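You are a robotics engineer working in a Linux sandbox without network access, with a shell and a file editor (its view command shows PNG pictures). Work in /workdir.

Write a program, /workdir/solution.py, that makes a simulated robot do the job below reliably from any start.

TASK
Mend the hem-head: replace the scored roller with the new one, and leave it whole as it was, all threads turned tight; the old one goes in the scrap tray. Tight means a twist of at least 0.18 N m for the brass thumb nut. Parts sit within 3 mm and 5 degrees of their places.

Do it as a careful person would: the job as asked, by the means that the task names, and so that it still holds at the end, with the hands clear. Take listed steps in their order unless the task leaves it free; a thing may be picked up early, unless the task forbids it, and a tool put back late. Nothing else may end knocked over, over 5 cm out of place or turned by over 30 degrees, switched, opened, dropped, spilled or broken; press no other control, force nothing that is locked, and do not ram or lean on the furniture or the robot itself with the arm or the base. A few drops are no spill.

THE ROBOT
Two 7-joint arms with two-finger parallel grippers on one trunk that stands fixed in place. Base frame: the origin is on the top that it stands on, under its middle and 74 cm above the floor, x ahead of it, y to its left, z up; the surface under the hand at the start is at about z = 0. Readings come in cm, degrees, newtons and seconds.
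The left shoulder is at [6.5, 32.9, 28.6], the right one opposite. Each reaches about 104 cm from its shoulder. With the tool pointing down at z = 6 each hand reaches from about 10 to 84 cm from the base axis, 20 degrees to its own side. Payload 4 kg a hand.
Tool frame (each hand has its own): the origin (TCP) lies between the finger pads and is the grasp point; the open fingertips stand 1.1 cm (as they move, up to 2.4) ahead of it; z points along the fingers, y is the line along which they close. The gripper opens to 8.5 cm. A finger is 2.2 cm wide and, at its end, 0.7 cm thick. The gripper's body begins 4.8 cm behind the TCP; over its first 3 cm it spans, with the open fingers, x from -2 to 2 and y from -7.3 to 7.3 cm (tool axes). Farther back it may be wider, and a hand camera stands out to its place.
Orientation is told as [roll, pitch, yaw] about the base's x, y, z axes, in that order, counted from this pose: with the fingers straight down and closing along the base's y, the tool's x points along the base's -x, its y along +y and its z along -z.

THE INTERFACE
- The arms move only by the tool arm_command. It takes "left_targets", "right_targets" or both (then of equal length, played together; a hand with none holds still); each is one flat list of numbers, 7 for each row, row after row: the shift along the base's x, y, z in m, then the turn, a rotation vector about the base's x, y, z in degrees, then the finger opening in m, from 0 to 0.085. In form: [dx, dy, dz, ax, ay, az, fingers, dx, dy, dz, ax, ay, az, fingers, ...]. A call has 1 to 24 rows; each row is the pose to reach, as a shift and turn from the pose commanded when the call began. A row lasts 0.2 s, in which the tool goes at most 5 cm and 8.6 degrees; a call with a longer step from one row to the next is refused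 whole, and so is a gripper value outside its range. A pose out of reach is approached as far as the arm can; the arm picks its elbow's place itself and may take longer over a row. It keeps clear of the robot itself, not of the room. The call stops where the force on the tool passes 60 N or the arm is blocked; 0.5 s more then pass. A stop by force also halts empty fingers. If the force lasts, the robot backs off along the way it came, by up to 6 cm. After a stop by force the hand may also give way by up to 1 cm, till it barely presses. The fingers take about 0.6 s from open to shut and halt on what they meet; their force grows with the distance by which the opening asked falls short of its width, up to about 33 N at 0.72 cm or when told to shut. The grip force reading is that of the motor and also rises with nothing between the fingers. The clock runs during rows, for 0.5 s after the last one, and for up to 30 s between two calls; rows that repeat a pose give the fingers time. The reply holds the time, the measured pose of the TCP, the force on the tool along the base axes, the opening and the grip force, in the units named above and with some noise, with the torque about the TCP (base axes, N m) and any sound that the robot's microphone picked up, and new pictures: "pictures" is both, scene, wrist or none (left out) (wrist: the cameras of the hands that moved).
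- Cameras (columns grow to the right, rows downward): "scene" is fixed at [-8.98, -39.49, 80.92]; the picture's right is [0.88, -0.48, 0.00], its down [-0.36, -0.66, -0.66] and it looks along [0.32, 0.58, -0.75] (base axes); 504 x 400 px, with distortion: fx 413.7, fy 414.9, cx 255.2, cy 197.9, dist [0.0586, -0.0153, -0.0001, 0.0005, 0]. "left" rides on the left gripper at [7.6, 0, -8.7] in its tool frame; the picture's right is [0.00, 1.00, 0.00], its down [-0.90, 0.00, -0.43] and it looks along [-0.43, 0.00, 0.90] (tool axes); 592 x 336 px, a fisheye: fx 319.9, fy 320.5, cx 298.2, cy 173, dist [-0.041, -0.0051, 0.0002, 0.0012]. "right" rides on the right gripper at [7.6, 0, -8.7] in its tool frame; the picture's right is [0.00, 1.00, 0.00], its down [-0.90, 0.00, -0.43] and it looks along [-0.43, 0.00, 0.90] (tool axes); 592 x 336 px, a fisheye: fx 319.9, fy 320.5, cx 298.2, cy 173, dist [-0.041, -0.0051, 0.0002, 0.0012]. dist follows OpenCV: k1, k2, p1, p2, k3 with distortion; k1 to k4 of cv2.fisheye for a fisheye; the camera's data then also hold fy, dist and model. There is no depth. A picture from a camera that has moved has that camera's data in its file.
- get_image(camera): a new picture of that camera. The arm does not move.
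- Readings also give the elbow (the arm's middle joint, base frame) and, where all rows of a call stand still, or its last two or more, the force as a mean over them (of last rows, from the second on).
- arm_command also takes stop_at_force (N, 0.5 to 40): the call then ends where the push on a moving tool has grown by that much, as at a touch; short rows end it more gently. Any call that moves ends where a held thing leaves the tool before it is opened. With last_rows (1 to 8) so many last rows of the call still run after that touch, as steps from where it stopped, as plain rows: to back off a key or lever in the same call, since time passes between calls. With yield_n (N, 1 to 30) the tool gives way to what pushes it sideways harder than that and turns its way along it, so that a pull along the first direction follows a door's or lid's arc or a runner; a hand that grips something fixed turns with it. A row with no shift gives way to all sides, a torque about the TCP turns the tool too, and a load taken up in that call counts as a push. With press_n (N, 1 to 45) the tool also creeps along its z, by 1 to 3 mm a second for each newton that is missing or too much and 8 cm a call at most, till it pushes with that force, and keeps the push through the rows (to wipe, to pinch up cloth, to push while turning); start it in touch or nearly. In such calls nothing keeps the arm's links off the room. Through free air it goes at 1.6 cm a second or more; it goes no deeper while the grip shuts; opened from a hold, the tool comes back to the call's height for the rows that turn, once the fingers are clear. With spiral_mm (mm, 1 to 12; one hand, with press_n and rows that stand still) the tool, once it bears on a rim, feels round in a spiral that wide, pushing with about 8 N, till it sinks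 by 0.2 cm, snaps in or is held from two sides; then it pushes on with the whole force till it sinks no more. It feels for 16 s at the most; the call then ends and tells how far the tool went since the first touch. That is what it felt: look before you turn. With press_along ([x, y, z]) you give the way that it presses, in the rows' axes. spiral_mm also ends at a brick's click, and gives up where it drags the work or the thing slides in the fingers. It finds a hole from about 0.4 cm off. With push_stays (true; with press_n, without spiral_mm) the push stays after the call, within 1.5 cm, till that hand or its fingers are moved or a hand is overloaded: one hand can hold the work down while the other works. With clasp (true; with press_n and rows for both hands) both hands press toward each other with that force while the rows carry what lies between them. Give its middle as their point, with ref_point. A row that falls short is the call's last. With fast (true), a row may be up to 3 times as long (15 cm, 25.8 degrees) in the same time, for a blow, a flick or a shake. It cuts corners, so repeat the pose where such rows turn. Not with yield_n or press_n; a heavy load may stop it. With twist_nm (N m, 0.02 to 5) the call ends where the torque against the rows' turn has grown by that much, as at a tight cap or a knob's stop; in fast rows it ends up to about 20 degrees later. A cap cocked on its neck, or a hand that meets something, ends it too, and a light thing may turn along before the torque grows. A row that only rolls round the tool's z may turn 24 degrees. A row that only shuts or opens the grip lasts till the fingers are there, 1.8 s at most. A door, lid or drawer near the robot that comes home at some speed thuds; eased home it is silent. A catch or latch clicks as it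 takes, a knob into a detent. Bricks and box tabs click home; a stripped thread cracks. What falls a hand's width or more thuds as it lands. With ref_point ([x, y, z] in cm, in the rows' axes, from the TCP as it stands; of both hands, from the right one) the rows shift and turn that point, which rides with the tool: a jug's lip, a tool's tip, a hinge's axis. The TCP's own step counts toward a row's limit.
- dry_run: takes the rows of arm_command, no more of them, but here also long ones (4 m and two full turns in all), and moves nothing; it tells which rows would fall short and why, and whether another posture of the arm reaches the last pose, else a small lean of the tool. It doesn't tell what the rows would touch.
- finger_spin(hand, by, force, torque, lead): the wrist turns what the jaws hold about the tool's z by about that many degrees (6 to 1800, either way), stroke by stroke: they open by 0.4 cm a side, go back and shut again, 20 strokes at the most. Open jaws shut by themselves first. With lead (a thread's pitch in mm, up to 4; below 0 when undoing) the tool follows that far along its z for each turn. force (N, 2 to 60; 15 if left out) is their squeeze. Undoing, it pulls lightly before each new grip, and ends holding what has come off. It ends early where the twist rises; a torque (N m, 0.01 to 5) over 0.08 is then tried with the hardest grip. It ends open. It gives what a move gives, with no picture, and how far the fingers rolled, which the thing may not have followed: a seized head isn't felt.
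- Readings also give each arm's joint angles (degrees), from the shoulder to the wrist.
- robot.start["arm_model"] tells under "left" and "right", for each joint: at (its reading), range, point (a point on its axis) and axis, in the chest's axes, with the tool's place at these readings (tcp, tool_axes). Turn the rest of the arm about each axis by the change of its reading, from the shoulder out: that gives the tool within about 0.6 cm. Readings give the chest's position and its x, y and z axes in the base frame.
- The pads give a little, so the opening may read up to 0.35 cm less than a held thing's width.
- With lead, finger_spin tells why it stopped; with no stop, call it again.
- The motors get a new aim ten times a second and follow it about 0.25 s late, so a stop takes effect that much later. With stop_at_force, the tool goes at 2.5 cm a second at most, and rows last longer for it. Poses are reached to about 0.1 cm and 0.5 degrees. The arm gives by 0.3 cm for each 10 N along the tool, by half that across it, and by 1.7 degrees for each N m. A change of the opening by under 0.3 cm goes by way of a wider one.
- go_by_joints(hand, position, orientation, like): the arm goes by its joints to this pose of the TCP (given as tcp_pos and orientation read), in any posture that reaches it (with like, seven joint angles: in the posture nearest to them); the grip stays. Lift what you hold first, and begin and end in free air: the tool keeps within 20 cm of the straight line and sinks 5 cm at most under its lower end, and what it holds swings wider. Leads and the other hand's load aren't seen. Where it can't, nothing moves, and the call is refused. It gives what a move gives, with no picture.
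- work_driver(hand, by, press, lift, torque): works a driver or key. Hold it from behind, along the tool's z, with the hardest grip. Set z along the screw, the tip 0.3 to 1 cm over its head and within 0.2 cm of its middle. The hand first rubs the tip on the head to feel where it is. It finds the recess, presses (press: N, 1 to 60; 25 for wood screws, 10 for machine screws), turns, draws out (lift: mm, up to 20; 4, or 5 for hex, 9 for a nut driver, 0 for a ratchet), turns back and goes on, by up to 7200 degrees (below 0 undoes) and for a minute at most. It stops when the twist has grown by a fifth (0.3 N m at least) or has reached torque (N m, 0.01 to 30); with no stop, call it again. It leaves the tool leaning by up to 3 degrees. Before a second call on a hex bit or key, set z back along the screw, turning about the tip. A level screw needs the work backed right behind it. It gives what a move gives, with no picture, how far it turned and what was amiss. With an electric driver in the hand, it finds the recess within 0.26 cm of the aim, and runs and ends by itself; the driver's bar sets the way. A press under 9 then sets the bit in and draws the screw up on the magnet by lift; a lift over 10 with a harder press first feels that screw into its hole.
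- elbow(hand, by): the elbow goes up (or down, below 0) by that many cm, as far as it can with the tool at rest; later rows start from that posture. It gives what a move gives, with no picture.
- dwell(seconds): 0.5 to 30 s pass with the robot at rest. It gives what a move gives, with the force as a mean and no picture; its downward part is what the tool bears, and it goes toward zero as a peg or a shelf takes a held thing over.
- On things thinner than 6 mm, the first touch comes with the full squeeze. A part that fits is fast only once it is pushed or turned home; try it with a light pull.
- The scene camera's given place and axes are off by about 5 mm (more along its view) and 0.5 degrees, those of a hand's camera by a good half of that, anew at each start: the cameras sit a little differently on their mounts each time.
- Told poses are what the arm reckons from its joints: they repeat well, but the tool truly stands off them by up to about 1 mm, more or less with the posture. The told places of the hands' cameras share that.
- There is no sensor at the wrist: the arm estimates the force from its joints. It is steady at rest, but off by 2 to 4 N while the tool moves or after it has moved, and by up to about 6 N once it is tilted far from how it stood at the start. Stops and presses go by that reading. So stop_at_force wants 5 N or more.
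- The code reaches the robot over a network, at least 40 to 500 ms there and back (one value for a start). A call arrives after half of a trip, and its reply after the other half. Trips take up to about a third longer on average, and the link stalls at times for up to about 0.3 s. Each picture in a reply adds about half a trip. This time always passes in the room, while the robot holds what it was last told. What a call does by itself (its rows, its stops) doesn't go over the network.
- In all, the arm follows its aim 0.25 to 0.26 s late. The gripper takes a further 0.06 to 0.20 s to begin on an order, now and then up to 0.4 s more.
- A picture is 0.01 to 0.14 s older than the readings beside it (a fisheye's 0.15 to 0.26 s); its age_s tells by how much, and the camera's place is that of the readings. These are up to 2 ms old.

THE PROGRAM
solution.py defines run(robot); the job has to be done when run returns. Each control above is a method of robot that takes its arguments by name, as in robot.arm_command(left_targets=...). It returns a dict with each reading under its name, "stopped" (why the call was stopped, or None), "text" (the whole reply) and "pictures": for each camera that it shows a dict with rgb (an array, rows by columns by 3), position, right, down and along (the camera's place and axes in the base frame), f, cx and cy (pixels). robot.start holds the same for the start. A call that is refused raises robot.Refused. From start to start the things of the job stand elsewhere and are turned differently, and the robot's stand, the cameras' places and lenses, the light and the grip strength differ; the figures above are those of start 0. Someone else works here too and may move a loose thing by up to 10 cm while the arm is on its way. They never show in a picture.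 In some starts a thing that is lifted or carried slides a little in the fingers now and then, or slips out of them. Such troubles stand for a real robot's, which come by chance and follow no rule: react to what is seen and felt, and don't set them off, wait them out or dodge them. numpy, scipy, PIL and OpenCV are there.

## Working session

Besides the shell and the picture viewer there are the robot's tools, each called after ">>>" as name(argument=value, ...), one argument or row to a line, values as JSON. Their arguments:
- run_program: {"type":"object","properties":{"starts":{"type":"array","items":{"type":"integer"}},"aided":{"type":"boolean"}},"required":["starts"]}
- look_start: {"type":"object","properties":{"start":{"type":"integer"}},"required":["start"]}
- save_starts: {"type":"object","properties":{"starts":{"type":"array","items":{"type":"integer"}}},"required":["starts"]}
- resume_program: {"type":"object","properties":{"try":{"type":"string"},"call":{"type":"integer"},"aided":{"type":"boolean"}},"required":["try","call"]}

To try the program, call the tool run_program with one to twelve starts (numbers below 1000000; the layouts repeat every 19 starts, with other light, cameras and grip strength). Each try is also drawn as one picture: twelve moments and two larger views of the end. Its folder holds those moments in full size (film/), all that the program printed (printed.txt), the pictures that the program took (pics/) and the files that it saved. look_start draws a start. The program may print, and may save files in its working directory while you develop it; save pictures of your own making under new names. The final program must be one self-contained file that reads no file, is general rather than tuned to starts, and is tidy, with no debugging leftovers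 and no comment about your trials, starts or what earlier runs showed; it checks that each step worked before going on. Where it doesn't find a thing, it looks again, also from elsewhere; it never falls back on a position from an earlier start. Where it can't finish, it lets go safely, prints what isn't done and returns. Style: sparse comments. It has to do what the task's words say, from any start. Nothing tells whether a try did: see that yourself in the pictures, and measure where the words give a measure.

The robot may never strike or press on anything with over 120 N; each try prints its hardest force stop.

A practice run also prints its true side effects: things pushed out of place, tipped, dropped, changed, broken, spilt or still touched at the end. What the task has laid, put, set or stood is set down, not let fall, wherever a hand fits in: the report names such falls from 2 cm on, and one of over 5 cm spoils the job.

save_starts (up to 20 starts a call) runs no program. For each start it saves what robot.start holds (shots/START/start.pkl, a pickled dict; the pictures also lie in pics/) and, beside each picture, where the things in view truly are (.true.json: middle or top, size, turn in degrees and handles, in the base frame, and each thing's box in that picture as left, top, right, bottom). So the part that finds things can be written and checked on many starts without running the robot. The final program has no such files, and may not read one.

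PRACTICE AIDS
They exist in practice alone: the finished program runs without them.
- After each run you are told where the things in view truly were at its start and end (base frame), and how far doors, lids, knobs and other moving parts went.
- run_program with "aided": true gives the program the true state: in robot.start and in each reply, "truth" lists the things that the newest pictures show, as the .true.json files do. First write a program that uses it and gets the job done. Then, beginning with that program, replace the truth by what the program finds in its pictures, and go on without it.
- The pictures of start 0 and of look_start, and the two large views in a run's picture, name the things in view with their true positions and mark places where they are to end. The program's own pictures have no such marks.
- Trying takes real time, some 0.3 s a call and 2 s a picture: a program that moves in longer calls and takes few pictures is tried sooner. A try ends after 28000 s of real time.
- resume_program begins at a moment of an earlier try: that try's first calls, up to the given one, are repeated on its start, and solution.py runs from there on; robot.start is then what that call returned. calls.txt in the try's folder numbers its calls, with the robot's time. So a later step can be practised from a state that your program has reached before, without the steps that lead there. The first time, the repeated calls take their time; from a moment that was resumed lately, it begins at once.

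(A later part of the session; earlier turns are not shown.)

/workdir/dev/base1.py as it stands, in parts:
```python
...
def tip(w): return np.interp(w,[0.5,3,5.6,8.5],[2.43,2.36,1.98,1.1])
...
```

```bash
cd /workdir; cat $(ls -d runs/* | tail -1)/printed.txt | grep -v -e '^\.\.\.'
```

```text
      T [19.0, 6.0, 12.1] -2.0 0 [11.2, 13.0]
spin 0.2 time_s: 542.7 | p: [19.0, 6.03, 13.91] | o: [0.0, 0.2, -143.8] | F: [-0.7, -0.3, 0.7] | mean force: [-0.43, -0.22, 0.76] | T: [0.15, -0.26, -0.11] | grip_width: 4.51 | grip_force: 0.0 | fingers rolled: 105.0 | strokes: 3 | stopped: the twist at the wrist rose to the torque asked for
      T [19.0, 6.0, 12.1] -100.0 0 [11.2, 13.0]
spin 0.3 time_s: 557.5 | p: [18.99, 5.97, 13.84] | o: [-0.2, -0.3, -99.1] | F: [-0.5, -0.4, 0.3] | mean force: [-0.77, -0.52, 0.33] | T: [0.11, -0.17, -0.02] | grip_width: 4.45 | grip_force: 0.1 | fingers rolled: 1.0 | strokes: 2 | stopped: the twist at the wrist rose to the torque asked for
      T [19.0, 6.0, 12.1] -111.0 0 [11.2, 13.0]
spin 0.4 time_s: 571.3 | p: [18.99, 5.97, 13.84] | o: [-0.2, -0.3, -98.9] | F: [0.2, 0.0, 0.9] | mean force: [0.09, 0.02, 1.03] | T: [0.1, -0.12, -0.02] | grip_width: 4.4 | grip_force: 0.0 | fingers rolled: 2.0 | strokes: 2 | stopped: the twist at the wrist rose to the torque asked for
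      T [19.0, 6.0, 12.1] -111.0 0 [11.2, 13.0]
spin 0.6 time_s: 586.9 | p: [19.02, 6.04, 13.78] | o: [0.1, 0.1, 69.9] | F: [0.1, 0.1, 0.0] | mean force: [0.32, 0.0, 0.03] | T: [0.13, -0.14, -0.01] | grip_width: 4.48 | grip_force: 0.0 | fingers rolled: 200.0 | strokes: 2
      T [19.0, 6.0, 12.1] -113.0 0 [11.2, 13.0]
REACH time_s: 588.8 | p: [18.92, 6.07, 13.85] | o: [0.2, 0.1, 30.1] | F: [0.5, 0.3, -1.2] | T: [0.12, -0.1, -0.05] | grip_width: 3.89 | grip_force: 0.1 | right hand out of reach, approached as far as the arm can: row 6 (row 6: the arm would meet the robot's body; short by 0.0 cm and 8.0 degrees)
REACH time_s: 591.7 | p: [18.98, 6.0, 13.86] | o: [0.0, 0.1, 30.1] | F: [0.7, -2.4, 0.1] | T: [0.05, -0.31, -0.01] | grip_width: 2.97 | grip_force: 32.9 | right hand out of reach, approached as far as the arm can: row 2 (row 2: the arm would meet the robot's body; short by 0.0 cm and 3.0 degrees)
REACH time_s: 593.9 | p: [19.02, 6.11, 13.83] | o: [0.0, 0.1, 30.1] | F: [0.1, -0.1, -0.2] | T: [0.18, -0.16, -0.04] | grip_width: 3.95 | grip_force: 0.0 | right hand out of reach, approached as far as the arm can: row 1 (row 1: the arm would meet the robot's body; short by 0.0 cm and 20.0 degrees)
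REACH time_s: 595.3 | p: [19.05, 6.07, 13.84] | o: [0.0, 0.1, 30.0] | F: [2.1, -1.8, -0.4] | T: [0.19, -0.15, -0.03] | grip_width: 2.97 | grip_force: 32.9 | right hand out of reach, approached as far as the arm can: row 2 (row 2: the arm would meet the robot's body; short by 0.0 cm and 3.0 degrees)
REACH time_s: 597.2 | p: [18.96, 6.09, 13.86] | o: [0.0, 0.1, 30.0] | F: [0.3, 0.2, 0.0] | T: [0.18, -0.12, 0.02] | grip_width: 3.95 | grip_force: 0.1 | right hand out of reach, approached as far as the arm can: row 1 (row 1: the arm would meet the robot's body; short by 0.0 cm and 20.0 degrees)
REACH time_s: 598.5 | p: [18.99, 6.04, 13.87] | o: [0.2, 0.1, 29.9] | F: [1.9, -2.0, -0.4] | T: [0.26, 0.0, -0.03] | grip_width: 2.97 | grip_force: 32.4 | right hand out of reach, approached as far as the arm can: row 2 (row 2: the arm would meet the robot's body; short by 0.0 cm and 3.0 degrees)
REACH time_s: 600.5 | p: [18.96, 6.06, 13.86] | o: [0.2, 0.1, 29.9] | F: [0.0, 0.7, 0.1] | T: [0.05, -0.18, -0.01] | grip_width: 3.95 | grip_force: 0.0 | right hand out of reach, approached as far as the arm can: row 1 (row 1: the arm would meet the robot's body; short by 0.0 cm and 20.0 degrees)
REACH time_s: 601.8 | p: [18.98, 6.03, 13.87] | o: [0.1, 0.2, 29.8] | F: [0.9, -1.0, -0.4] | T: [0.13, -0.05, -0.07] | grip_width: 2.97 | grip_force: 32.7 | right hand out of reach, approached as far as the arm can: row 2 (row 2: the arm would meet the robot's body; short by 0.0 cm and 3.0 degrees)
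REACH time_s: 603.6 | p: [18.96, 6.05, 13.87] | o: [0.1, 0.2, 29.8] | F: [0.3, 0.2, -1.1] | T: [0.19, -0.12, 0.03] | grip_width: 3.95 | grip_force: 0.1 | right hand out of reach, approached as far as the arm can: row 1 (row 1: the arm would meet the robot's body; short by 0.0 cm and 20.0 degrees)
REACH time_s: 604.9 | p: [18.97, 6.03, 13.87] | o: [0.1, 0.2, 29.8] | F: [1.0, -0.2, -0.7] | T: [0.07, -0.04, 0.03] | grip_width: 2.97 | grip_force: 33.0 | right hand out of reach, approached as far as the arm can: row 2 (row 2: the arm would meet the robot's body; short by 0.0 cm and 3.0 degrees)
REACH time_s: 606.9 | p: [19.01, 6.09, 13.88] | o: [0.1, 0.2, 30.0] | F: [0.2, 0.4, -0.3] | T: [0.15, -0.1, 0.06] | grip_width: 3.95 | grip_force: 0.0 | right hand out of reach, approached as far as the arm can: row 1 (row 1: the arm would meet the robot's body; short by 0.0 cm and 20.0 degrees)
0 3 [(0.3, False, 120, -0.01), (0.35, False, 120, -0.03), (0.4, False, 120, -0.03), (0.45, False, 120, -0.07), (0.55, False, 120, 0.03)]
      T [19.0, 6.0, 12.1] -113.0 0 [11.2, 13.0]
REACH time_s: 608.1 | p: [19.03, 6.05, 13.89] | o: [0.0, 0.2, 30.0] | F: [0.9, -0.9, 0.1] | T: [0.05, -0.09, 0.06] | grip_width: 2.97 | grip_force: 33.6 | right hand out of reach, approached as far as the arm can: row 2 (row 2: the arm would meet the robot's body; short by 0.0 cm and 10.0 degrees)
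REACH time_s: 609.9 | p: [18.95, 6.09, 13.88] | o: [0.0, 0.2, 30.0] | F: [0.5, 0.5, -0.1] | T: [0.16, -0.02, 0.02] | grip_width: 3.95 | grip_force: 0.0 | right hand out of reach, approached as far as the arm can: row 1 (row 1: the arm would meet the robot's body; short by 0.0 cm and 20.0 degrees)
REACH time_s: 611.2 | p: [19.0, 6.03, 13.91] | o: [0.0, 0.2, 29.9] | F: [1.9, -2.3, 0.4] | T: [0.14, 0.07, 0.0] | grip_width: 2.97 | grip_force: 32.9 | right hand out of reach, approached as far as the arm can: row 2 (row 2: the arm would meet the robot's body; short by 0.0 cm and 10.0 degrees)
REACH time_s: 612.9 | p: [18.98, 6.05, 13.9] | o: [0.0, 0.2, 29.9] | F: [0.9, -0.1, -0.5] | T: [0.18, 0.03, -0.01] | grip_width: 3.95 | grip_force: 0.1 | right hand out of reach, approached as far as the arm can: row 1 (row 1: the arm would meet the robot's body; short by 0.0 cm and 20.0 degrees)
REACH time_s: 614.1 | p: [18.99, 6.02, 13.91] | o: [-0.1, 0.2, 29.8] | F: [0.9, -1.6, 0.5] | T: [0.17, 0.0, -0.01] | grip_width: 2.97 | grip_force: 33.1 | right hand out of reach, approached as far as the arm can: row 2 (row 2: the arm would meet the robot's body; short by 0.0 cm and 10.0 degrees)
REACH time_s: 615.8 | p: [18.96, 6.06, 13.8] | o: [-0.1, 0.2, 29.8] | F: [0.5, -0.2, -0.1] | T: [0.18, -0.05, -0.03] | grip_width: 3.95 | grip_force: 0.1 | right hand out of reach, approached as far as the arm can: row 1 (row 1: the arm would meet the robot's body; short by 0.0 cm and 20.0 degrees)
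REACH time_s: 617.0 | p: [18.98, 6.03, 13.81] | o: [-0.1, 0.2, 29.8] | F: [1.2, -1.4, 0.0] | T: [0.17, -0.1, -0.07] | grip_width: 2.97 | grip_force: 33.0 | right hand out of reach, approached as far as the arm can: row 2 (row 2: the arm would meet the robot's body; short by 0.0 cm and 10.0 degrees)
REACH time_s: 618.9 | p: [18.96, 6.05, 13.8] | o: [-0.2, 0.2, 29.8] | F: [0.4, -0.5, -0.6] | T: [0.23, -0.02, -0.02] | grip_width: 3.95 | grip_force: 0.0 | right hand out of reach, approached as far as the arm can: row 1 (row 1: the arm would meet the robot's body; short by 0.0 cm and 20.0 degrees)
REACH time_s: 620.3 | p: [18.97, 6.03, 13.81] | o: [-0.2, 0.2, 29.8] | F: [0.9, -1.0, -0.2] | T: [0.1, 0.0, -0.14] | grip_width: 2.97 | grip_force: 32.6 | right hand out of reach, approached as far as the arm can: row 2 (row 2: the arm would meet the robot's body; short by 0.0 cm and 10.0 degrees)
REACH time_s: 622.3 | p: [18.96, 6.06, 13.82] | o: [-0.2, 0.2, 30.1] | F: [0.5, 0.1, -0.1] | T: [0.11, 0.01, -0.06] | grip_width: 3.95 | grip_force: 0.0 | right hand out of reach, approached as far as the arm can: row 1 (row 1: the arm would meet the robot's body; short by 0.0 cm and 20.0 degrees)
0 10 [(0.3, False, 120, 0.06), (0.35, False, 120, 0.0), (0.4, False, 120, -0.01), (0.45, False, 120, -0.07), (0.55, False, 120, -0.14)]
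      T [19.0, 6.0, 12.1] -113.0 0 [11.2, 13.0]
REACH time_s: 623.7 | p: [18.98, 6.03, 13.82] | o: [-0.2, 0.2, 30.0] | F: [0.7, -1.0, 0.2] | T: [0.09, 0.04, -0.16] | grip_width: 2.97 | grip_force: 32.6 | right hand out of reach, approached as far as the arm can: row 2 (row 2: the arm would meet the robot's body; short by 0.0 cm and 20.0 degrees)
REACH time_s: 625.5 | p: [18.96, 6.05, 13.82] | o: [-0.2, 0.2, 30.0] | F: [0.6, 0.2, 0.5] | T: [0.04, 0.01, -0.08] | grip_width: 3.95 | grip_force: 0.2 | right hand out of reach, approached as far as the arm can: row 1 (row 1: the arm would meet the robot's body; short by 0.0 cm and 20.0 degrees)
REACH time_s: 626.8 | p: [18.97, 6.03, 13.82] | o: [-0.3, 0.2, 30.0] | F: [1.2, 0.0, 1.2] | T: [-0.02, 0.08, -0.12] | grip_width: 2.97 | grip_force: 32.6 | right hand out of reach, approached as far as the arm can: row 2 (row 2: the arm would meet the robot's body; short by 0.0 cm and 20.0 degrees)
REACH time_s: 628.5 | p: [18.96, 6.02, 13.82] | o: [0.0, -0.2, 30.0] | F: [1.0, 0.0, 1.0] | T: [0.09, 0.04, -0.06] | grip_width: 3.95 | grip_force: 0.0 | right hand out of reach, approached as far as the arm can: row 1 (row 1: the arm would meet the robot's body; short by 0.0 cm and 20.0 degrees)
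REACH time_s: 629.9 | p: [19.05, 6.06, 13.87] | o: [-0.2, -0.2, 29.9] | F: [2.6, 0.2, 0.5] | T: [-0.06, -0.04, -0.15] | grip_width: 2.97 | grip_force: 32.4 | right hand out of reach, approached as far as the arm can: row 2 (row 2: the arm would meet the robot's body; short by 0.0 cm and 20.0 degrees)
REACH time_s: 632.6 | p: [18.95, 6.11, 13.84] | o: [0.2, 0.0, 29.9] | F: [1.0, -0.7, 0.6] | T: [0.17, 0.0, -0.08] | grip_width: 3.89 | grip_force: 0.1 | right hand out of reach, approached as far as the arm can: row 1 (row 1: the arm would meet the robot's body; short by 0.0 cm and 20.0 degrees)
REACH time_s: 633.7 | p: [19.01, 6.03, 13.87] | o: [0.1, 0.1, 29.8] | F: [2.0, -3.2, 2.0] | T: [0.16, -0.09, -0.08] | grip_width: 2.97 | grip_force: 32.8 | right hand out of reach, approached as far as the arm can: row 2 (row 2: the arm would meet the robot's body; short by 0.0 cm and 20.0 degrees)
REACH time_s: 636.0 | p: [18.98, 6.05, 13.86] | o: [0.1, 0.1, 29.8] | F: [1.5, -0.6, 1.0] | T: [0.13, 0.04, 0.01] | grip_width: 3.95 | grip_force: 0.1 | right hand out of reach, approached as far as the arm can: row 1 (row 1: the arm would meet the robot's body; short by 0.0 cm and 20.0 degrees)
REACH time_s: 637.3 | p: [19.0, 6.02, 13.87] | o: [0.1, 0.1, 29.7] | F: [2.3, -1.3, 0.8] | T: [0.08, 0.17, -0.07] | grip_width: 2.97 | grip_force: 33.1 | right hand out of reach, approached as far as the arm can: row 2 (row 2: the arm would meet the robot's body; short by 0.0 cm and 20.0 degrees)
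REACH time_s: 639.1 | p: [18.98, 6.04, 13.86] | o: [0.1, 0.1, 30.1] | F: [1.2, -0.1, 1.0] | T: [0.08, 0.07, 0.01] | grip_width: 3.95 | grip_force: 0.0 | right hand out of reach, approached as far as the arm can: row 1 (row 1: the arm would meet the robot's body; short by 0.0 cm and 20.0 degrees)
0 20 [(0.3, False, 120, -0.16), (0.35, False, 120, -0.12), (0.4, False, 120, -0.15), (0.45, False, 120, -0.08), (0.55, False, 120, -0.07)]
      T [19.0, 6.0, 12.1] -113.0 0 [11.2, 13.0]
REACH time_s: 639.9 | p: [18.98, 6.04, 13.86] | o: [0.1, 0.1, 30.1] | F: [1.0, 0.1, 0.8] | T: [0.06, 0.02, 0.01] | grip_width: 3.95 | grip_force: 0.1 | right hand out of reach, approached as far as the arm can: row 1 (row 1: the arm would meet the robot's body; short by 4.0 cm and 0.0 degrees)
REACH time_s: 641.1 | p: [18.99, 6.02, 13.87] | o: [0.0, 0.1, 30.0] | F: [1.0, -1.2, 2.0] | T: [0.02, -0.01, 0.01] | grip_width: 2.97 | grip_force: 32.8 | right hand out of reach, approached as far as the arm can: row 2 (row 2: the arm would meet the robot's body; short by 0.0 cm and 3.0 degrees)
REACH time_s: 643.0 | p: [19.0, 6.06, 13.87] | o: [0.0, 0.1, 30.0] | F: [0.1, -0.1, 0.4] | T: [0.04, -0.17, 0.04] | grip_width: 3.95 | grip_force: 0.1 | right hand out of reach, approached as far as the arm can: row 1 (row 1: the arm would meet the robot's body; short by 0.0 cm and 20.0 degrees)
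REACH time_s: 644.4 | p: [19.01, 6.04, 13.87] | o: [-0.2, 0.1, 30.0] | F: [0.2, -0.8, 0.7] | T: [-0.12, -0.27, 0.02] | grip_width: 2.97 | grip_force: 32.6 | right hand out of reach, approached as far as the arm can: row 2 (row 2: the arm would meet the robot's body; short by 0.0 cm and 3.0 degrees)
REACH time_s: 646.3 | p: [18.98, 6.06, 13.87] | o: [-0.2, 0.1, 30.0] | F: [0.2, -0.3, 0.5] | T: [0.09, -0.07, 0.0] | grip_width: 3.95 | grip_force: 0.1 | right hand out of reach, approached as far as the arm can: row 1 (row 1: the arm would meet the robot's body; short by 0.0 cm and 20.0 degrees)
REACH time_s: 647.7 | p: [19.0, 6.03, 13.88] | o: [-0.3, 0.1, 29.9] | F: [0.9, -1.9, 0.4] | T: [0.14, -0.05, -0.02] | grip_width: 2.97 | grip_force: 32.9 | right hand out of reach, approached as far as the arm can: row 2 (row 2: the arm would meet the robot's body; short by 0.0 cm and 3.0 degrees)
REACH time_s: 649.4 | p: [18.98, 6.06, 13.87] | o: [0.1, 0.4, 29.9] | F: [0.0, -0.2, 0.1] | T: [0.02, -0.11, 0.02] | grip_width: 3.95 | grip_force: 0.0 | right hand out of reach, approached as far as the arm can: row 1 (row 1: the arm would meet the robot's body; short by 0.0 cm and 20.0 degrees)
REACH time_s: 650.8 | p: [19.0, 6.03, 13.88] | o: [-0.2, 0.4, 29.8] | F: [-0.4, -1.3, 0.4] | T: [-0.1, -0.34, 0.03] | grip_width: 2.97 | grip_force: 33.1 | right hand out of reach, approached as far as the arm can: row 2 (row 2: the arm would meet the robot's body; short by 0.0 cm and 3.0 degrees)
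REACH time_s: 652.7 | p: [18.97, 6.04, 13.87] | o: [0.1, -0.1, 29.8] | F: [0.0, -0.3, 0.0] | T: [0.04, -0.12, 0.04] | grip_width: 3.95 | grip_force: 0.0 | right hand out of reach, approached as far as the arm can: row 1 (row 1: the arm would meet the robot's body; short by 0.0 cm and 20.0 degrees)
REACH time_s: 654.0 | p: [18.98, 6.02, 13.87] | o: [0.0, -0.1, 29.8] | F: [0.2, -1.3, 0.4] | T: [-0.04, -0.17, 0.07] | grip_width: 2.97 | grip_force: 32.6 | right hand out of reach, approached as far as the arm can: row 2 (row 2: the arm would meet the robot's body; short by 0.0 cm and 3.0 degrees)
REACH time_s: 656.3 | p: [19.03, 6.09, 13.86] | o: [0.0, -0.1, 29.8] | F: [-0.2, -0.7, 0.5] | T: [0.1, -0.1, 0.02] | grip_width: 3.95 | grip_force: 0.0 | right hand out of reach, approached as far as the arm can: row 1 (row 1: the arm would meet the robot's body; short by 0.0 cm and 20.0 degrees)
4 3 [(0.04, False, 120, 0.01), (0.08, False, 120, 0.02), (0.12, False, 120, -0.02), (0.16, False, 120, 0.03), (0.2, False, 120, 0.07)]
      T [19.0, 6.0, 12.1] -113.0 0 [11.2, 13.0]
REACH time_s: 657.7 | p: [19.05, 6.05, 13.87] | o: [-0.1, -0.1, 29.7] | F: [1.7, -2.2, 0.7] | T: [0.06, -0.17, 0.08] | grip_width: 2.97 | grip_force: 33.3 | right hand out of reach, approached as far as the arm can: row 2 (row 2: the arm would meet the robot's body; short by 0.0 cm and 10.0 degrees)
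REACH time_s: 659.5 | p: [18.94, 6.13, 13.89] | o: [-0.1, -0.1, 30.2] | F: [-0.1, -0.9, 0.2] | T: [0.14, -0.14, -0.02] | grip_width: 3.95 | grip_force: 0.1 | right hand out of reach, approached as far as the arm can: row 1 (row 1: the arm would meet the robot's body; short by 0.0 cm and 20.0 degrees)
REACH time_s: 660.8 | p: [19.0, 6.04, 13.85] | o: [0.1, 0.0, 30.1] | F: [1.1, -2.3, 0.4] | T: [0.1, -0.06, -0.09] | grip_width: 2.97 | grip_force: 32.3 | right hand out of reach, approached as far as the arm can: row 2 (row 2: the arm would meet the robot's body; short by 0.0 cm and 10.0 degrees)
REACH time_s: 662.5 | p: [18.97, 6.07, 13.85] | o: [0.1, 0.0, 30.1] | F: [-0.4, 0.1, 1.0] | T: [0.0, -0.21, -0.08] | grip_width: 3.95 | grip_force: 0.0 | right hand out of reach, approached as far as the arm can: row 1 (row 1: the arm would meet the robot's body; short by 0.0 cm and 20.0 degrees)
REACH time_s: 663.9 | p: [18.99, 6.04, 13.86] | o: [0.0, 0.0, 30.1] | F: [-0.2, -1.1, 1.8] | T: [-0.11, -0.31, -0.04] | grip_width: 2.97 | grip_force: 32.9 | right hand out of reach, approached as far as the arm can: row 2 (row 2: the arm would meet the robot's body; short by 0.0 cm and 10.0 degrees)
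REACH time_s: 666.1 | p: [18.97, 6.05, 13.85] | o: [0.0, 0.0, 30.1] | F: [-0.8, 0.1, 1.2] | T: [-0.01, -0.27, -0.07] | grip_width: 3.95 | grip_force: 0.1 | right hand out of reach, approached as far as the arm can: row 1 (row 1: the arm would meet the robot's body; short by 0.0 cm and 20.0 degrees)
REACH time_s: 667.3 | p: [18.98, 6.03, 13.86] | o: [-0.1, 0.0, 30.0] | F: [-0.3, -1.0, 1.2] | T: [0.03, -0.18, -0.09] | grip_width: 2.97 | grip_force: 32.8 | right hand out of reach, approached as far as the arm can: row 2 (row 2: the arm would meet the robot's body; short by 0.0 cm and 10.0 degrees)
REACH time_s: 669.0 | p: [19.05, 6.12, 13.89] | o: [-0.1, 0.0, 30.0] | F: [-0.9, 0.3, 1.4] | T: [0.0, -0.31, -0.03] | grip_width: 3.95 | grip_force: 0.0 | right hand out of reach, approached as far as the arm can: row 1 (row 1: the arm would meet the robot's body; short by 0.0 cm and 20.0 degrees)
REACH time_s: 670.2 | p: [19.07, 6.08, 13.9] | o: [-0.2, 0.0, 30.0] | F: [1.0, -1.6, 1.2] | T: [0.03, -0.3, -0.05] | grip_width: 2.97 | grip_force: 32.8 | right hand out of reach, approached as far as the arm can: row 2 (row 2: the arm would meet the robot's body; short by 0.0 cm and 10.0 degrees)
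REACH time_s: 672.1 | p: [18.97, 6.1, 13.89] | o: [-0.2, 0.0, 30.0] | F: [-0.6, 0.0, 0.4] | T: [0.06, -0.27, 0.0] | grip_width: 3.95 | grip_force: 0.1 | right hand out of reach, approached as far as the arm can: row 1 (row 1: the arm would meet the robot's body; short by 0.0 cm and 20.0 degrees)
4 10 [(0.04, False, 120, 0.08), (0.08, False, 120, -0.09), (0.12, False, 120, -0.04), (0.16, False, 120, -0.09), (0.2, False, 120, -0.05)]
      T [19.0, 6.0, 12.1] -113.0 0 [11.2, 13.0]
REACH time_s: 673.6 | p: [19.03, 6.03, 13.89] | o: [0.1, 0.0, 29.8] | F: [0.8, -1.7, 1.4] | T: [0.08, -0.19, 0.01] | grip_width: 2.97 | grip_force: 33.1 | right hand out of reach, approached as far as the arm can: row 2 (row 2: the arm would meet the robot's body; short by 0.0 cm and 20.0 degrees)
REACH time_s: 675.8 | p: [18.94, 6.07, 13.88] | o: [0.1, 0.0, 29.8] | F: [-0.5, 0.7, 0.9] | T: [0.0, -0.27, 0.02] | grip_width: 3.95 | grip_force: 0.0 | right hand out of reach, approached as far as the arm can: row 1 (row 1: the arm would meet the robot's body; short by 0.0 cm and 20.0 degrees)
REACH time_s: 677.1 | p: [18.98, 6.02, 13.9] | o: [0.3, 0.0, 29.7] | F: [1.1, -2.4, 1.2] | T: [0.17, -0.08, -0.04] | grip_width: 2.97 | grip_force: 33.0 | right hand out of reach, approached as far as the arm can: row 2 (row 2: the arm would meet the robot's body; short by 0.0 cm and 20.0 degrees)
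REACH time_s: 679.3 | p: [18.97, 6.04, 13.82] | o: [0.3, 0.1, 30.2] | F: [-0.3, 0.0, 0.6] | T: [0.03, -0.16, -0.02] | grip_width: 3.95 | grip_force: 0.0 | right hand out of reach, approached as far as the arm can: row 1 (row 1: the arm would meet the robot's body; short by 0.0 cm and 20.0 degrees)
REACH time_s: 680.6 | p: [18.99, 6.01, 13.83] | o: [-0.1, 0.1, 30.1] | F: [-1.2, -1.9, 0.5] | T: [-0.01, -0.17, -0.04] | grip_width: 2.97 | grip_force: 33.2 | right hand out of reach, approached as far as the arm can: row 2 (row 2: the arm would meet the robot's body; short by 0.0 cm and 20.0 degrees)
REACH time_s: 682.6 | p: [19.0, 6.06, 13.86] | o: [-0.1, 0.1, 30.1] | F: [-0.3, 1.0, -0.3] | T: [-0.06, -0.22, -0.01] | grip_width: 3.95 | grip_force: 0.1 | right hand out of reach, approached as far as the arm can: row 1 (row 1: the arm would meet the robot's body; short by 0.0 cm and 20.0 degrees)
REACH time_s: 683.7 | p: [19.01, 6.03, 13.86] | o: [-0.2, 0.1, 30.1] | F: [-0.2, -1.3, 0.5] | T: [0.04, -0.39, -0.02] | grip_width: 2.97 | grip_force: 32.8 | right hand out of reach, approached as far as the arm can: row 2 (row 2: the arm would meet the robot's body; short by 0.0 cm and 20.0 degrees)
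REACH time_s: 685.5 | p: [18.98, 6.05, 13.85] | o: [-0.2, 0.1, 30.0] | F: [-1.1, 0.0, 1.1] | T: [0.06, -0.34, -0.05] | grip_width: 3.95 | grip_force: 0.1 | right hand out of reach, approached as far as the arm can: row 1 (row 1: the arm would meet the robot's body; short by 0.0 cm and 20.0 degrees)
REACH time_s: 686.6 | p: [19.0, 6.02, 13.86] | o: [-0.2, 0.1, 30.0] | F: [-0.5, -1.0, 1.1] | T: [0.06, -0.39, -0.06] | grip_width: 2.97 | grip_force: 32.4 | right hand out of reach, approached as far as the arm can: row 2 (row 2: the arm would meet the robot's body; short by 0.0 cm and 20.0 degrees)
REACH time_s: 688.4 | p: [18.99, 6.04, 13.85] | o: [-0.3, 0.1, 30.0] | F: [-0.7, 0.5, 0.7] | T: [-0.06, -0.27, -0.02] | grip_width: 3.95 | grip_force: 0.1 | right hand out of reach, approached as far as the arm can: row 1 (row 1: the arm would meet the robot's body; short by 0.0 cm and 20.0 degrees)
4 20 [(0.04, False, 120, 0.01), (0.08, False, 120, -0.04), (0.12, False, 120, -0.04), (0.16, False, 120, -0.02), (0.2, False, 120, -0.06)]
      T [19.0, 6.0, 12.1] -113.0 0 [11.2, 13.0]
```

```bash
cd /workdir
P=runs/005_start0/pics; Q=runs/006_start0/pics; ls $Q | grep png | tr '\n' ' '; python3 - <<'EOF'
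import cv2,numpy as np,glob
P='runs/005_start0/pics/%s_right.png'
q=sorted(glob.glob('runs/006_start0/pics/*right.png'))
fs=[P%'067',P%'155',P%'166',P%'179',q[-17],P%'190']
ims=[]
for k,f in enumerate(fs):
    i=cv2.imread(f)[::-1,::-1]
    c=i[20:180,204:384] if k<5 else i[176:336,0:180]
    ims.append(cv2.resize(c,None,fx=3.2,fy=3.2,interpolation=cv2.INTER_CUBIC))
cv2.imwrite('m0.png',np.vstack([np.hstack(ims[:3]),np.hstack(ims[3:])]))
EOF
```

```text
191_right.png 194_right.png 199_right.png 203_right.png 206_right.png 211_right.png 215_right.png 218_right.png 223_right.png 227_right.png 230_right.png 235_right.png 238_right.png 242_right.png 247_right.png 249_right.png 251_right.png 259_right.png 267_right.png 
```

View /workdir/m0.png

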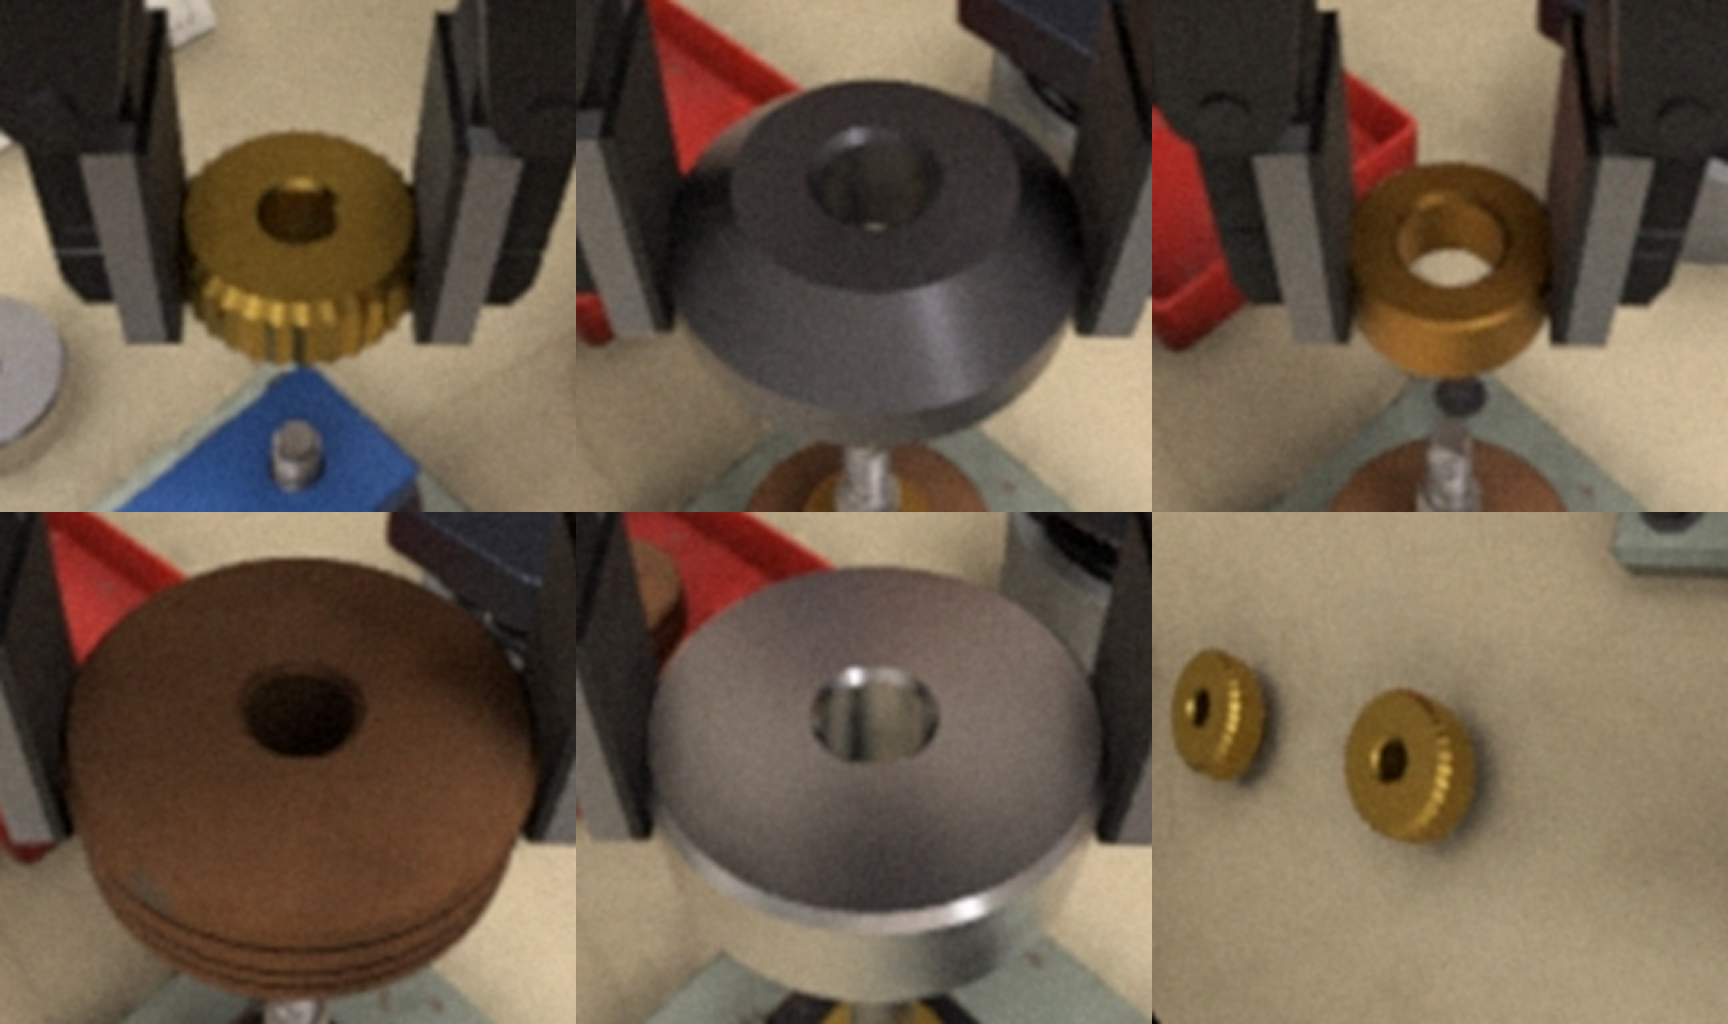

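```bash
cd /workdir; mkdir -p src; cat > src/a_head.py <<'EOF'
"""Replace the scored roller of the hem-head. Lengths in cm, angles in degrees, base frame."""
from dataclasses import dataclass

import cv2
import numpy as np
from scipy import ndimage
from scipy.optimize import least_squares
from scipy.spatial.transform import Rotation

UP = np.array([0.0, 0.0, 1.0])


def turn(*vector):
    return Rotation.from_rotvec(vector, degrees=True).as_matrix()


def wrap(angle, period=360):
    return (angle + period / 2) % period - period / 2


def length(v):
    return np.linalg.norm(v, axis=-1)


def at_height(place, z):
    return np.array([place[0], place[1], z], float)


@dataclass
class Pose:
    place: np.ndarray
    axes: np.ndarray

    def __call__(self, points):
        return np.asarray(points) @ self.axes.T + self.place

    def __mul__(self, other):
        return Pose(self(other.place), self.axes @ other.axes)

    def inverse(self):
        return Pose(-self.place @ self.axes, self.axes.T)

    def nudged(self, step):
        return self * Pose(np.asarray(step[:3], float), turn(*step[3:]))

    @property
    def yaw(self):
        return np.degrees(np.arctan2(self.axes[1, 0], self.axes[0, 0]))

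    @property
    def tilt(self):
        return np.degrees(np.arccos(np.clip(self.axes[2, 2], -1, 1)))


def level(place, yaw=0.0):
    return Pose(np.array(place, float), turn(0, 0, yaw))


EOF
cat > src/b_edges.py <<'EOF'
# An edge model has one row per sample: point, tangent and the normals of the two faces that meet there.

def ring(radius, z, face_a, face_b, count=48, x=0.0):
    """A circular edge; the faces' normals are given as (outward, upward)."""
    angle = np.linspace(0, 2 * np.pi, count, endpoint=False)
    out = np.column_stack([np.cos(angle), np.sin(angle), np.zeros(count)])
    faces = [a * out + b * UP for a, b in (face_a, face_b)]
    return np.stack([radius * out + [x, 0, z], np.cross(UP, out), *faces], axis=1)


def bore(radius, low, high, x=0.0):
    return np.concatenate([ring(radius, low, (0, -1), (0, -1), 24, x), ring(radius, high, (0, 1), (0, 1), 24, x)])


def drum(radius, low, high):
    return np.concatenate([ring(radius, low, (0, -1), (1, 0)), ring(radius, high, (0, 1), (1, 0))])


def box(*size):
    half, unit, rows = np.array(size) / 2, np.eye(3), []
    for i, j, k in ((0, 1, 2), (1, 2, 0), (2, 0, 1)):
        for a, b in ((1, 1), (1, -1), (-1, 1), (-1, -1)):
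            for s in np.linspace(-0.85, 0.85, int(2 + 2.5 * size[i])):
                point = (s * unit[i] + a * unit[j] + b * unit[k] + UP) * half
                rows.append([point, unit[i], a * unit[j], b * unit[k]])
    return np.array(rows)


def sample(image, pixels):
    flat = pixels.reshape(-1, 2)
    padded = np.resize(flat, (-(-len(flat) // 512), 512, 2)).astype(np.float32)
    values = cv2.remap(image, padded, None, cv2.INTER_LINEAR, borderMode=cv2.BORDER_REPLICATE)
    return values.reshape(-1, image.shape[2])[:len(flat)].reshape(*pixels.shape[:-1], -1)


def fingertip(opening):
    """How far the fingertips stand ahead of the TCP."""
    return np.interp(opening, [0.5, 3.0, 4.3, 5.6, 7.0, 8.5], [2.43, 2.36, 2.22, 1.98, 1.63, 1.1])


class View:
    """A hand camera picture. `hand` is the hand's pose: z up, fingers closing along y, camera toward -x."""

    def __init__(self, picture, hand, opening, mount):
        self.hand, self.opening = hand, opening
        self.told = Pose(np.array(picture["position"], float),
                         np.column_stack([picture[k] for k in ("right", "down", "along")]))
        self.camera = self.told.nudged(mount)
        self.focal = np.array([picture["f"], picture["fy"]])
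        self.centre = np.array([picture["cx"], picture["cy"]])
        self.lens = np.r_[np.array(picture["dist"])[::-1], 1.0]
        self.size = np.array(picture["rgb"].shape[1::-1])
        smooth = cv2.GaussianBlur(picture["rgb"].astype(np.float32), (0, 0), 0.8)
        r, g, b = np.moveaxis(np.log(smooth + 15), 2, 0)
        self.colour = np.dstack([(r + g + b) / 3, r - g, g - b])

    def project(self, points):
        local = (points - self.camera.place) @ self.camera.axes
        radius = np.maximum(length(local[..., :2]), 1e-9)
        angle = np.minimum(np.arctan2(radius, local[..., 2]), 1.5)
        scale = angle * np.polyval(self.lens, angle ** 2) / radius
        return local[..., :2] * scale[..., None] * self.focal + self.centre

    def shows(self, points):
        """Whether points lie inside the picture and not behind the gripper."""
        pixels = self.project(points)
        seen = np.all((pixels > 4) & (pixels < self.size - 5), axis=-1) & (length(pixels - self.centre) < 315)
        to_hand = self.hand.inverse()
        eye, local = to_hand(self.camera.place), to_hand(points)
        for x in (-1.2, 0.0, 1.2):
            share = (x - eye[0]) / np.maximum(local[..., 0] - eye[0], 1e-6)
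            hit = eye + share[..., None] * (local - eye)
            rise = hit[..., 2] + fingertip(self.opening) + 0.15
            beside = np.abs(hit[..., 1]) - self.opening / 2
            seen &= ~((share < 1) & (rise > 0) & (beside > -0.1) & (beside < 1.2 + 0.9 * rise))
            seen &= ~((share < 1) & (hit[..., 2] > 4.5))
        return seen

    def edges(self, model, pose):
        """The model's visible samples: points, normals in the picture, and weights that favour outlines."""
        points = pose(model[:, 0])
        sight = (self.camera.place - points) @ pose.axes
        facing = np.einsum("nkj,nj->nk", model[:, 2:], sight) > 0
        keep = facing.any(axis=1) & self.shows(points)
        along = self.project(points + 0.01 * model[:, 1] @ pose.axes.T) - self.project(points)
        normals = along[:, ::-1] * [1, -1] / np.maximum(length(along), 1e-9)[:, None]
        return model[keep, 0], normals[keep], np.where(facing.all(axis=1), 0.5, 1.0)[keep]

    def match(self, model, pose, reach):
        """Pairs each visible sample with the best edge within `reach` pixels along its normal."""
        points, normals, weights = self.edges(model, pose)
        if not len(points):
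            return points, normals, normals, weights
        pixels = self.project(pose(points))
        offsets = np.arange(-reach - 1, reach + 1.01, 0.25)
        line = pixels[:, None] + offsets[:, None] * normals[:, None]
        side = normals[:, None, ::-1] * [1, -1]
        profile = sum(sample(self.colour, line + s * side) for s in (-1.2, 0, 1.2)) / 3 * [1, 2, 2]
        slope = length(profile[:, 4:] - profile[:, :-4])
        middle, offsets = slope[:, 2:-2], offsets[4:-4]
        peak = middle >= ndimage.maximum_filter1d(slope, 5, axis=1)[:, 2:-2]
        merit = middle * peak * np.exp(-0.7 * (offsets / reach) ** 2)
        best = merit.argmax(axis=1)
        weights = weights * np.clip((merit.max(axis=1) - 0.02) / 0.05, 0, 1)
        return points, normals, pixels + offsets[best, None] * normals, weights

    def misses(self, matches, pose):
        points, normals, targets, _ = matches
        return np.sum((self.project(pose(points)) - targets) * normals, axis=1)

    def residuals(self, matches, pose, scale):
        miss = self.misses(matches, pose) / scale
        return matches[3] * np.sign(miss) * np.sqrt(np.log1p(miss ** 2))

    def support(self, model, pose):
        """The share of the visible model that lies on edges of the picture."""
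        matches = self.match(model, pose, 3)
        if len(matches[0]) < 25:
            return 0.0
        weights = self.edges(model, pose)[2]
        return np.sum(matches[3] * np.exp(-0.5 * self.misses(matches, pose) ** 2)) / weights.sum()


def fit(views, model, pose, freedom, reaches=(5, 3, 2, 2)):
    """Refines a pose on the pictures' edges; `freedom` is its likely error in shifts and turns."""
    basis = np.diag(np.array(freedom, float))[:, np.array(freedom) > 0]
    step = np.zeros(basis.shape[1])
    for reach in reaches:
        found = [view.match(model, pose.nudged(basis @ step), reach) for view in views]

        def errors(s):
            moved = pose.nudged(basis @ s)
            return np.concatenate([s] + [v.residuals(m, moved, reach / 3) for v, m in zip(views, found)])

        step = least_squares(errors, step, method="lm", xtol=1e-4, ftol=1e-4).x
    return pose.nudged(basis @ step)


EOF
cat > dev/util.py <<'EOF'
import json,glob,os,sys,pickle
for _f in sorted(glob.glob('/workdir/src/[a-y]_*.py')): exec(compile(open(_f).read(),_f,'exec'))
CAMAX=np.array([[0,1,0],[.9026,0,.4305],[.4305,0,-.9026]]).T
def load(f,mount=np.zeros(6),opening=8.5):
    p=json.load(open(f[:-4]+'.json'));p['rgb']=cv2.imread(f)[:,:,::-1].copy()
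    told=Pose(np.array(p['position']),np.column_stack([p[k] for k in('right','down','along')]))
    v=View(p,told*Pose(np.array([-7.6,0,8.7]),CAMAX).inverse(),opening,mount);v.rgb=p['rgb'];v.f=f;return v
def crop(v,model,pose,txt='',S=300):
    pts,n,w=v.edges(model,pose);px=v.project(pose(pts));al=v.project(pose(model[:,0]))
    c=(al.max(0)+al.min(0))/2;h=max((al.max(0)-al.min(0)).max()*.7,20);k=S/2/h
    M=np.array([[k,0,S/2-k*c[0]],[0,k,S/2-k*c[1]]]);i=cv2.warpAffine(v.rgb[:,:,::-1],M,(S,S),flags=cv2.INTER_CUBIC)
    for q in px@M[:,:2].T+M[:,2]: cv2.circle(i,tuple(np.round(q).astype(int)),1,(0,255,0),-1)
    i=i[::-1,::-1].copy()
    for j,t in enumerate(txt.split('\n')): cv2.putText(i,t,(3,12+13*j),0,.42,(255,255,0),1)
    return i
def sheet(ims,cols,f='m0.png'):
    ims=ims+[ims[0]*0]*(-len(ims)%cols);cv2.imwrite(f,np.vstack([np.hstack(ims[i:i+cols]) for i in range(0,len(ims),cols)]))
np.set_printoptions(precision=3,suppress=True,linewidth=170)
EOF
cat > dev/geo.py <<'EOF'
exec(open('dev/util.py').read())
P='runs/005_start0/pics/%03d_right.png';Q='runs/006_start0/pics/%03d_right.png'
nut=lambda g:np.concatenate([ring(g[0],g[1],(0,-1),(1,0)),ring(g[2],1.75,(0,1),(1,0)),bore(g[3],0,1.75)])
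bridge=lambda g:np.concatenate([box(g[0],g[1],1.2),bore(g[2],0,1.2,3.6),bore(g[2],0,1.2,-3.6)])
vs=[load(P%i) for i in (1,2,3,5,6,7,8)]
def items(x): return [(nut(x[9:13]),level([19+x[6],y+x[7],11.2+x[8]])) for y in(6,13.2)]+[(box(x[13],x[14],1.2),level([19+x[6],9.6+x[7],10+x[8]],-90))]
def solve(obs,x0,sig,reaches=(12,8,5,3,2,2)):
    # obs(x)-> list of (view,model,pose)
    x=x0.copy()
    for reach in reaches:
        ms=[]
        for v,m,p in obs(x):
            mt=v.match(m,p,reach);idx=[np.argmin(length(m[:,0]-q)) for q in mt[0]];ms.append((idx,mt))
        def err(x): return np.concatenate([(x-x0)/sig]+[v.residuals((m[i,0],*mt[1:]),p,reach/3) for (v,m,p),(i,mt) in zip(obs(x),ms)])
        x=least_squares(err,x,method='lm',xtol=1e-5,ftol=1e-5).x
    return x
def obs(x):
    for v in vs:v.camera=v.told.nudged(x[:6])
    return [(v,m,p) for v in vs for m,p in items(x)]
x=solve(obs,np.array([0,0,0,0,0,0,0,0,0,1.45,.7,1.42,.48,10.4,3.]),np.array([.3]*3+[.4]*3+[.1,.1,.02]+[.1]*6))
print(x,[round(v.support(m,p),2) for v,m,p in obs(x)])
ims=[crop(v,m,p) for v,m,p in obs(x)[3:9]]
mount=x[:6]
def part(model,g0,data):
    V=[load(f,mount,w) for f,w,_ in data];n=len(g0)
    def obs(x): return [(v,model(x[:n]),level(np.array(d[2])+x[n+3*i:n+3*i+3],-90)) for i,(v,d) in enumerate(zip(V,data))]
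    x=solve(obs,np.r_[g0,np.zeros(3*len(V))],np.r_[[.1]*n,[.08,.08,.02]*len(V)],(5,3,2,2))
    print(x[:n],x[n:],[round(v.support(m,p),2) for v,m,p in obs(x)]);ims.extend([crop(*o) for o in obs(x)[:2]])
part(nut,[1.45,.7,1.42,.48],[(P%67,3,[19.1,5.9,16.25]),(P%73,5,[30.1,-4,0]),(P%131,3,[19,13.2,16.3]),(P%136,5,[30,-11,0]),(Q%242,4.5,[30.1,-4,0])])
part(bridge,[10.4,3,.5],[(P%142,3,[19.1,9.6,16.3]),(P%147,5,[30.1,-21.9,0]),(Q%230,4.5,[30.1,-21.9,0]),(Q%235,3,[19.1,9.5,13.35])])
part(lambda g:np.concatenate([ring(g[0],.03,(0,-1),(1,0)),ring(g[1],g[2],(1,0),(.8,.6)),ring(g[3],1.8,(0,1),(.8,.6)),bore(g[4],0,1.75)]),[2.45,2.5,.6,1.6,.75],[(P%155,5,[19.1,6,17.1]),(P%161,7,[40,-20,0]),(Q%218,6.5,[40,-20,0]),(Q%223,5,[19.1,5.9,13.3]),(P%172,5,[40,-20,0])])
part(lambda g:np.concatenate([drum(g[0],.05,1.15),bore(g[1],0,1.15)]),[1.25,.72],[(P%166,2.6,[19,6,16.4]),(P%172,5,[40,-30,0]),(Q%206,4.5,[40,-30,0]),(Q%211,2.6,[19.1,5.9,13.3])])
rol=lambda g:np.concatenate([drum(g[0],.05,1.95),bore(g[1],0,1.95)])
part(rol,[2.73,.72],[(Q%199,5.6,[19,5.9,13.3]),(Q%194,7,[30.9,8,0]),(P%190,8.5,[30.9,8,0]),(P%138,8.5,[30.9,8,0])])
part(rol,[2.73,.72],[(P%179,5.6,[19,6,16.5]),(P%174,8.5,[19,6,4.9]),(P%184,7,[13.5,-12.4,.4])])
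sheet(ims,6)
EOF
time python3 dev/geo.py | sed 's/np.float64//g'
```

```text
Traceback (most recent call last):
  File "/workdir/dev/geo.py", line 20, in <module>
    x=solve(obs,np.array([0,0,0,0,0,0,0,0,0,1.45,.7,1.42,.48,10.4,3.]),np.array([.3]*3+[.4]*3+[.1,.1,.02]+[.1]*6))
  File "/workdir/dev/geo.py", line 15, in solve
    x=least_squares(err,x,method='lm',xtol=1e-5,ftol=1e-5).x
      ~~~~~~~~~~~~~^^^^^^^^^^^^^^^^^^^^^^^^^^^^^^^^^^^^^^^
  File "/workdir/dev/geo.py", line 14, in err
    def err(x): return np.concatenate([(x-x0)/sig]+[v.residuals((m[i,0],*mt[1:]),p,reach/3) for (v,m,p),(i,mt) in zip(obs(x),ms)])
                                                                 ~^^^^^
IndexError: index 164 is out of bounds for axis 0 with size 164

real	0m1.943s
user	0m1.143s
sys	0m0.253s
```

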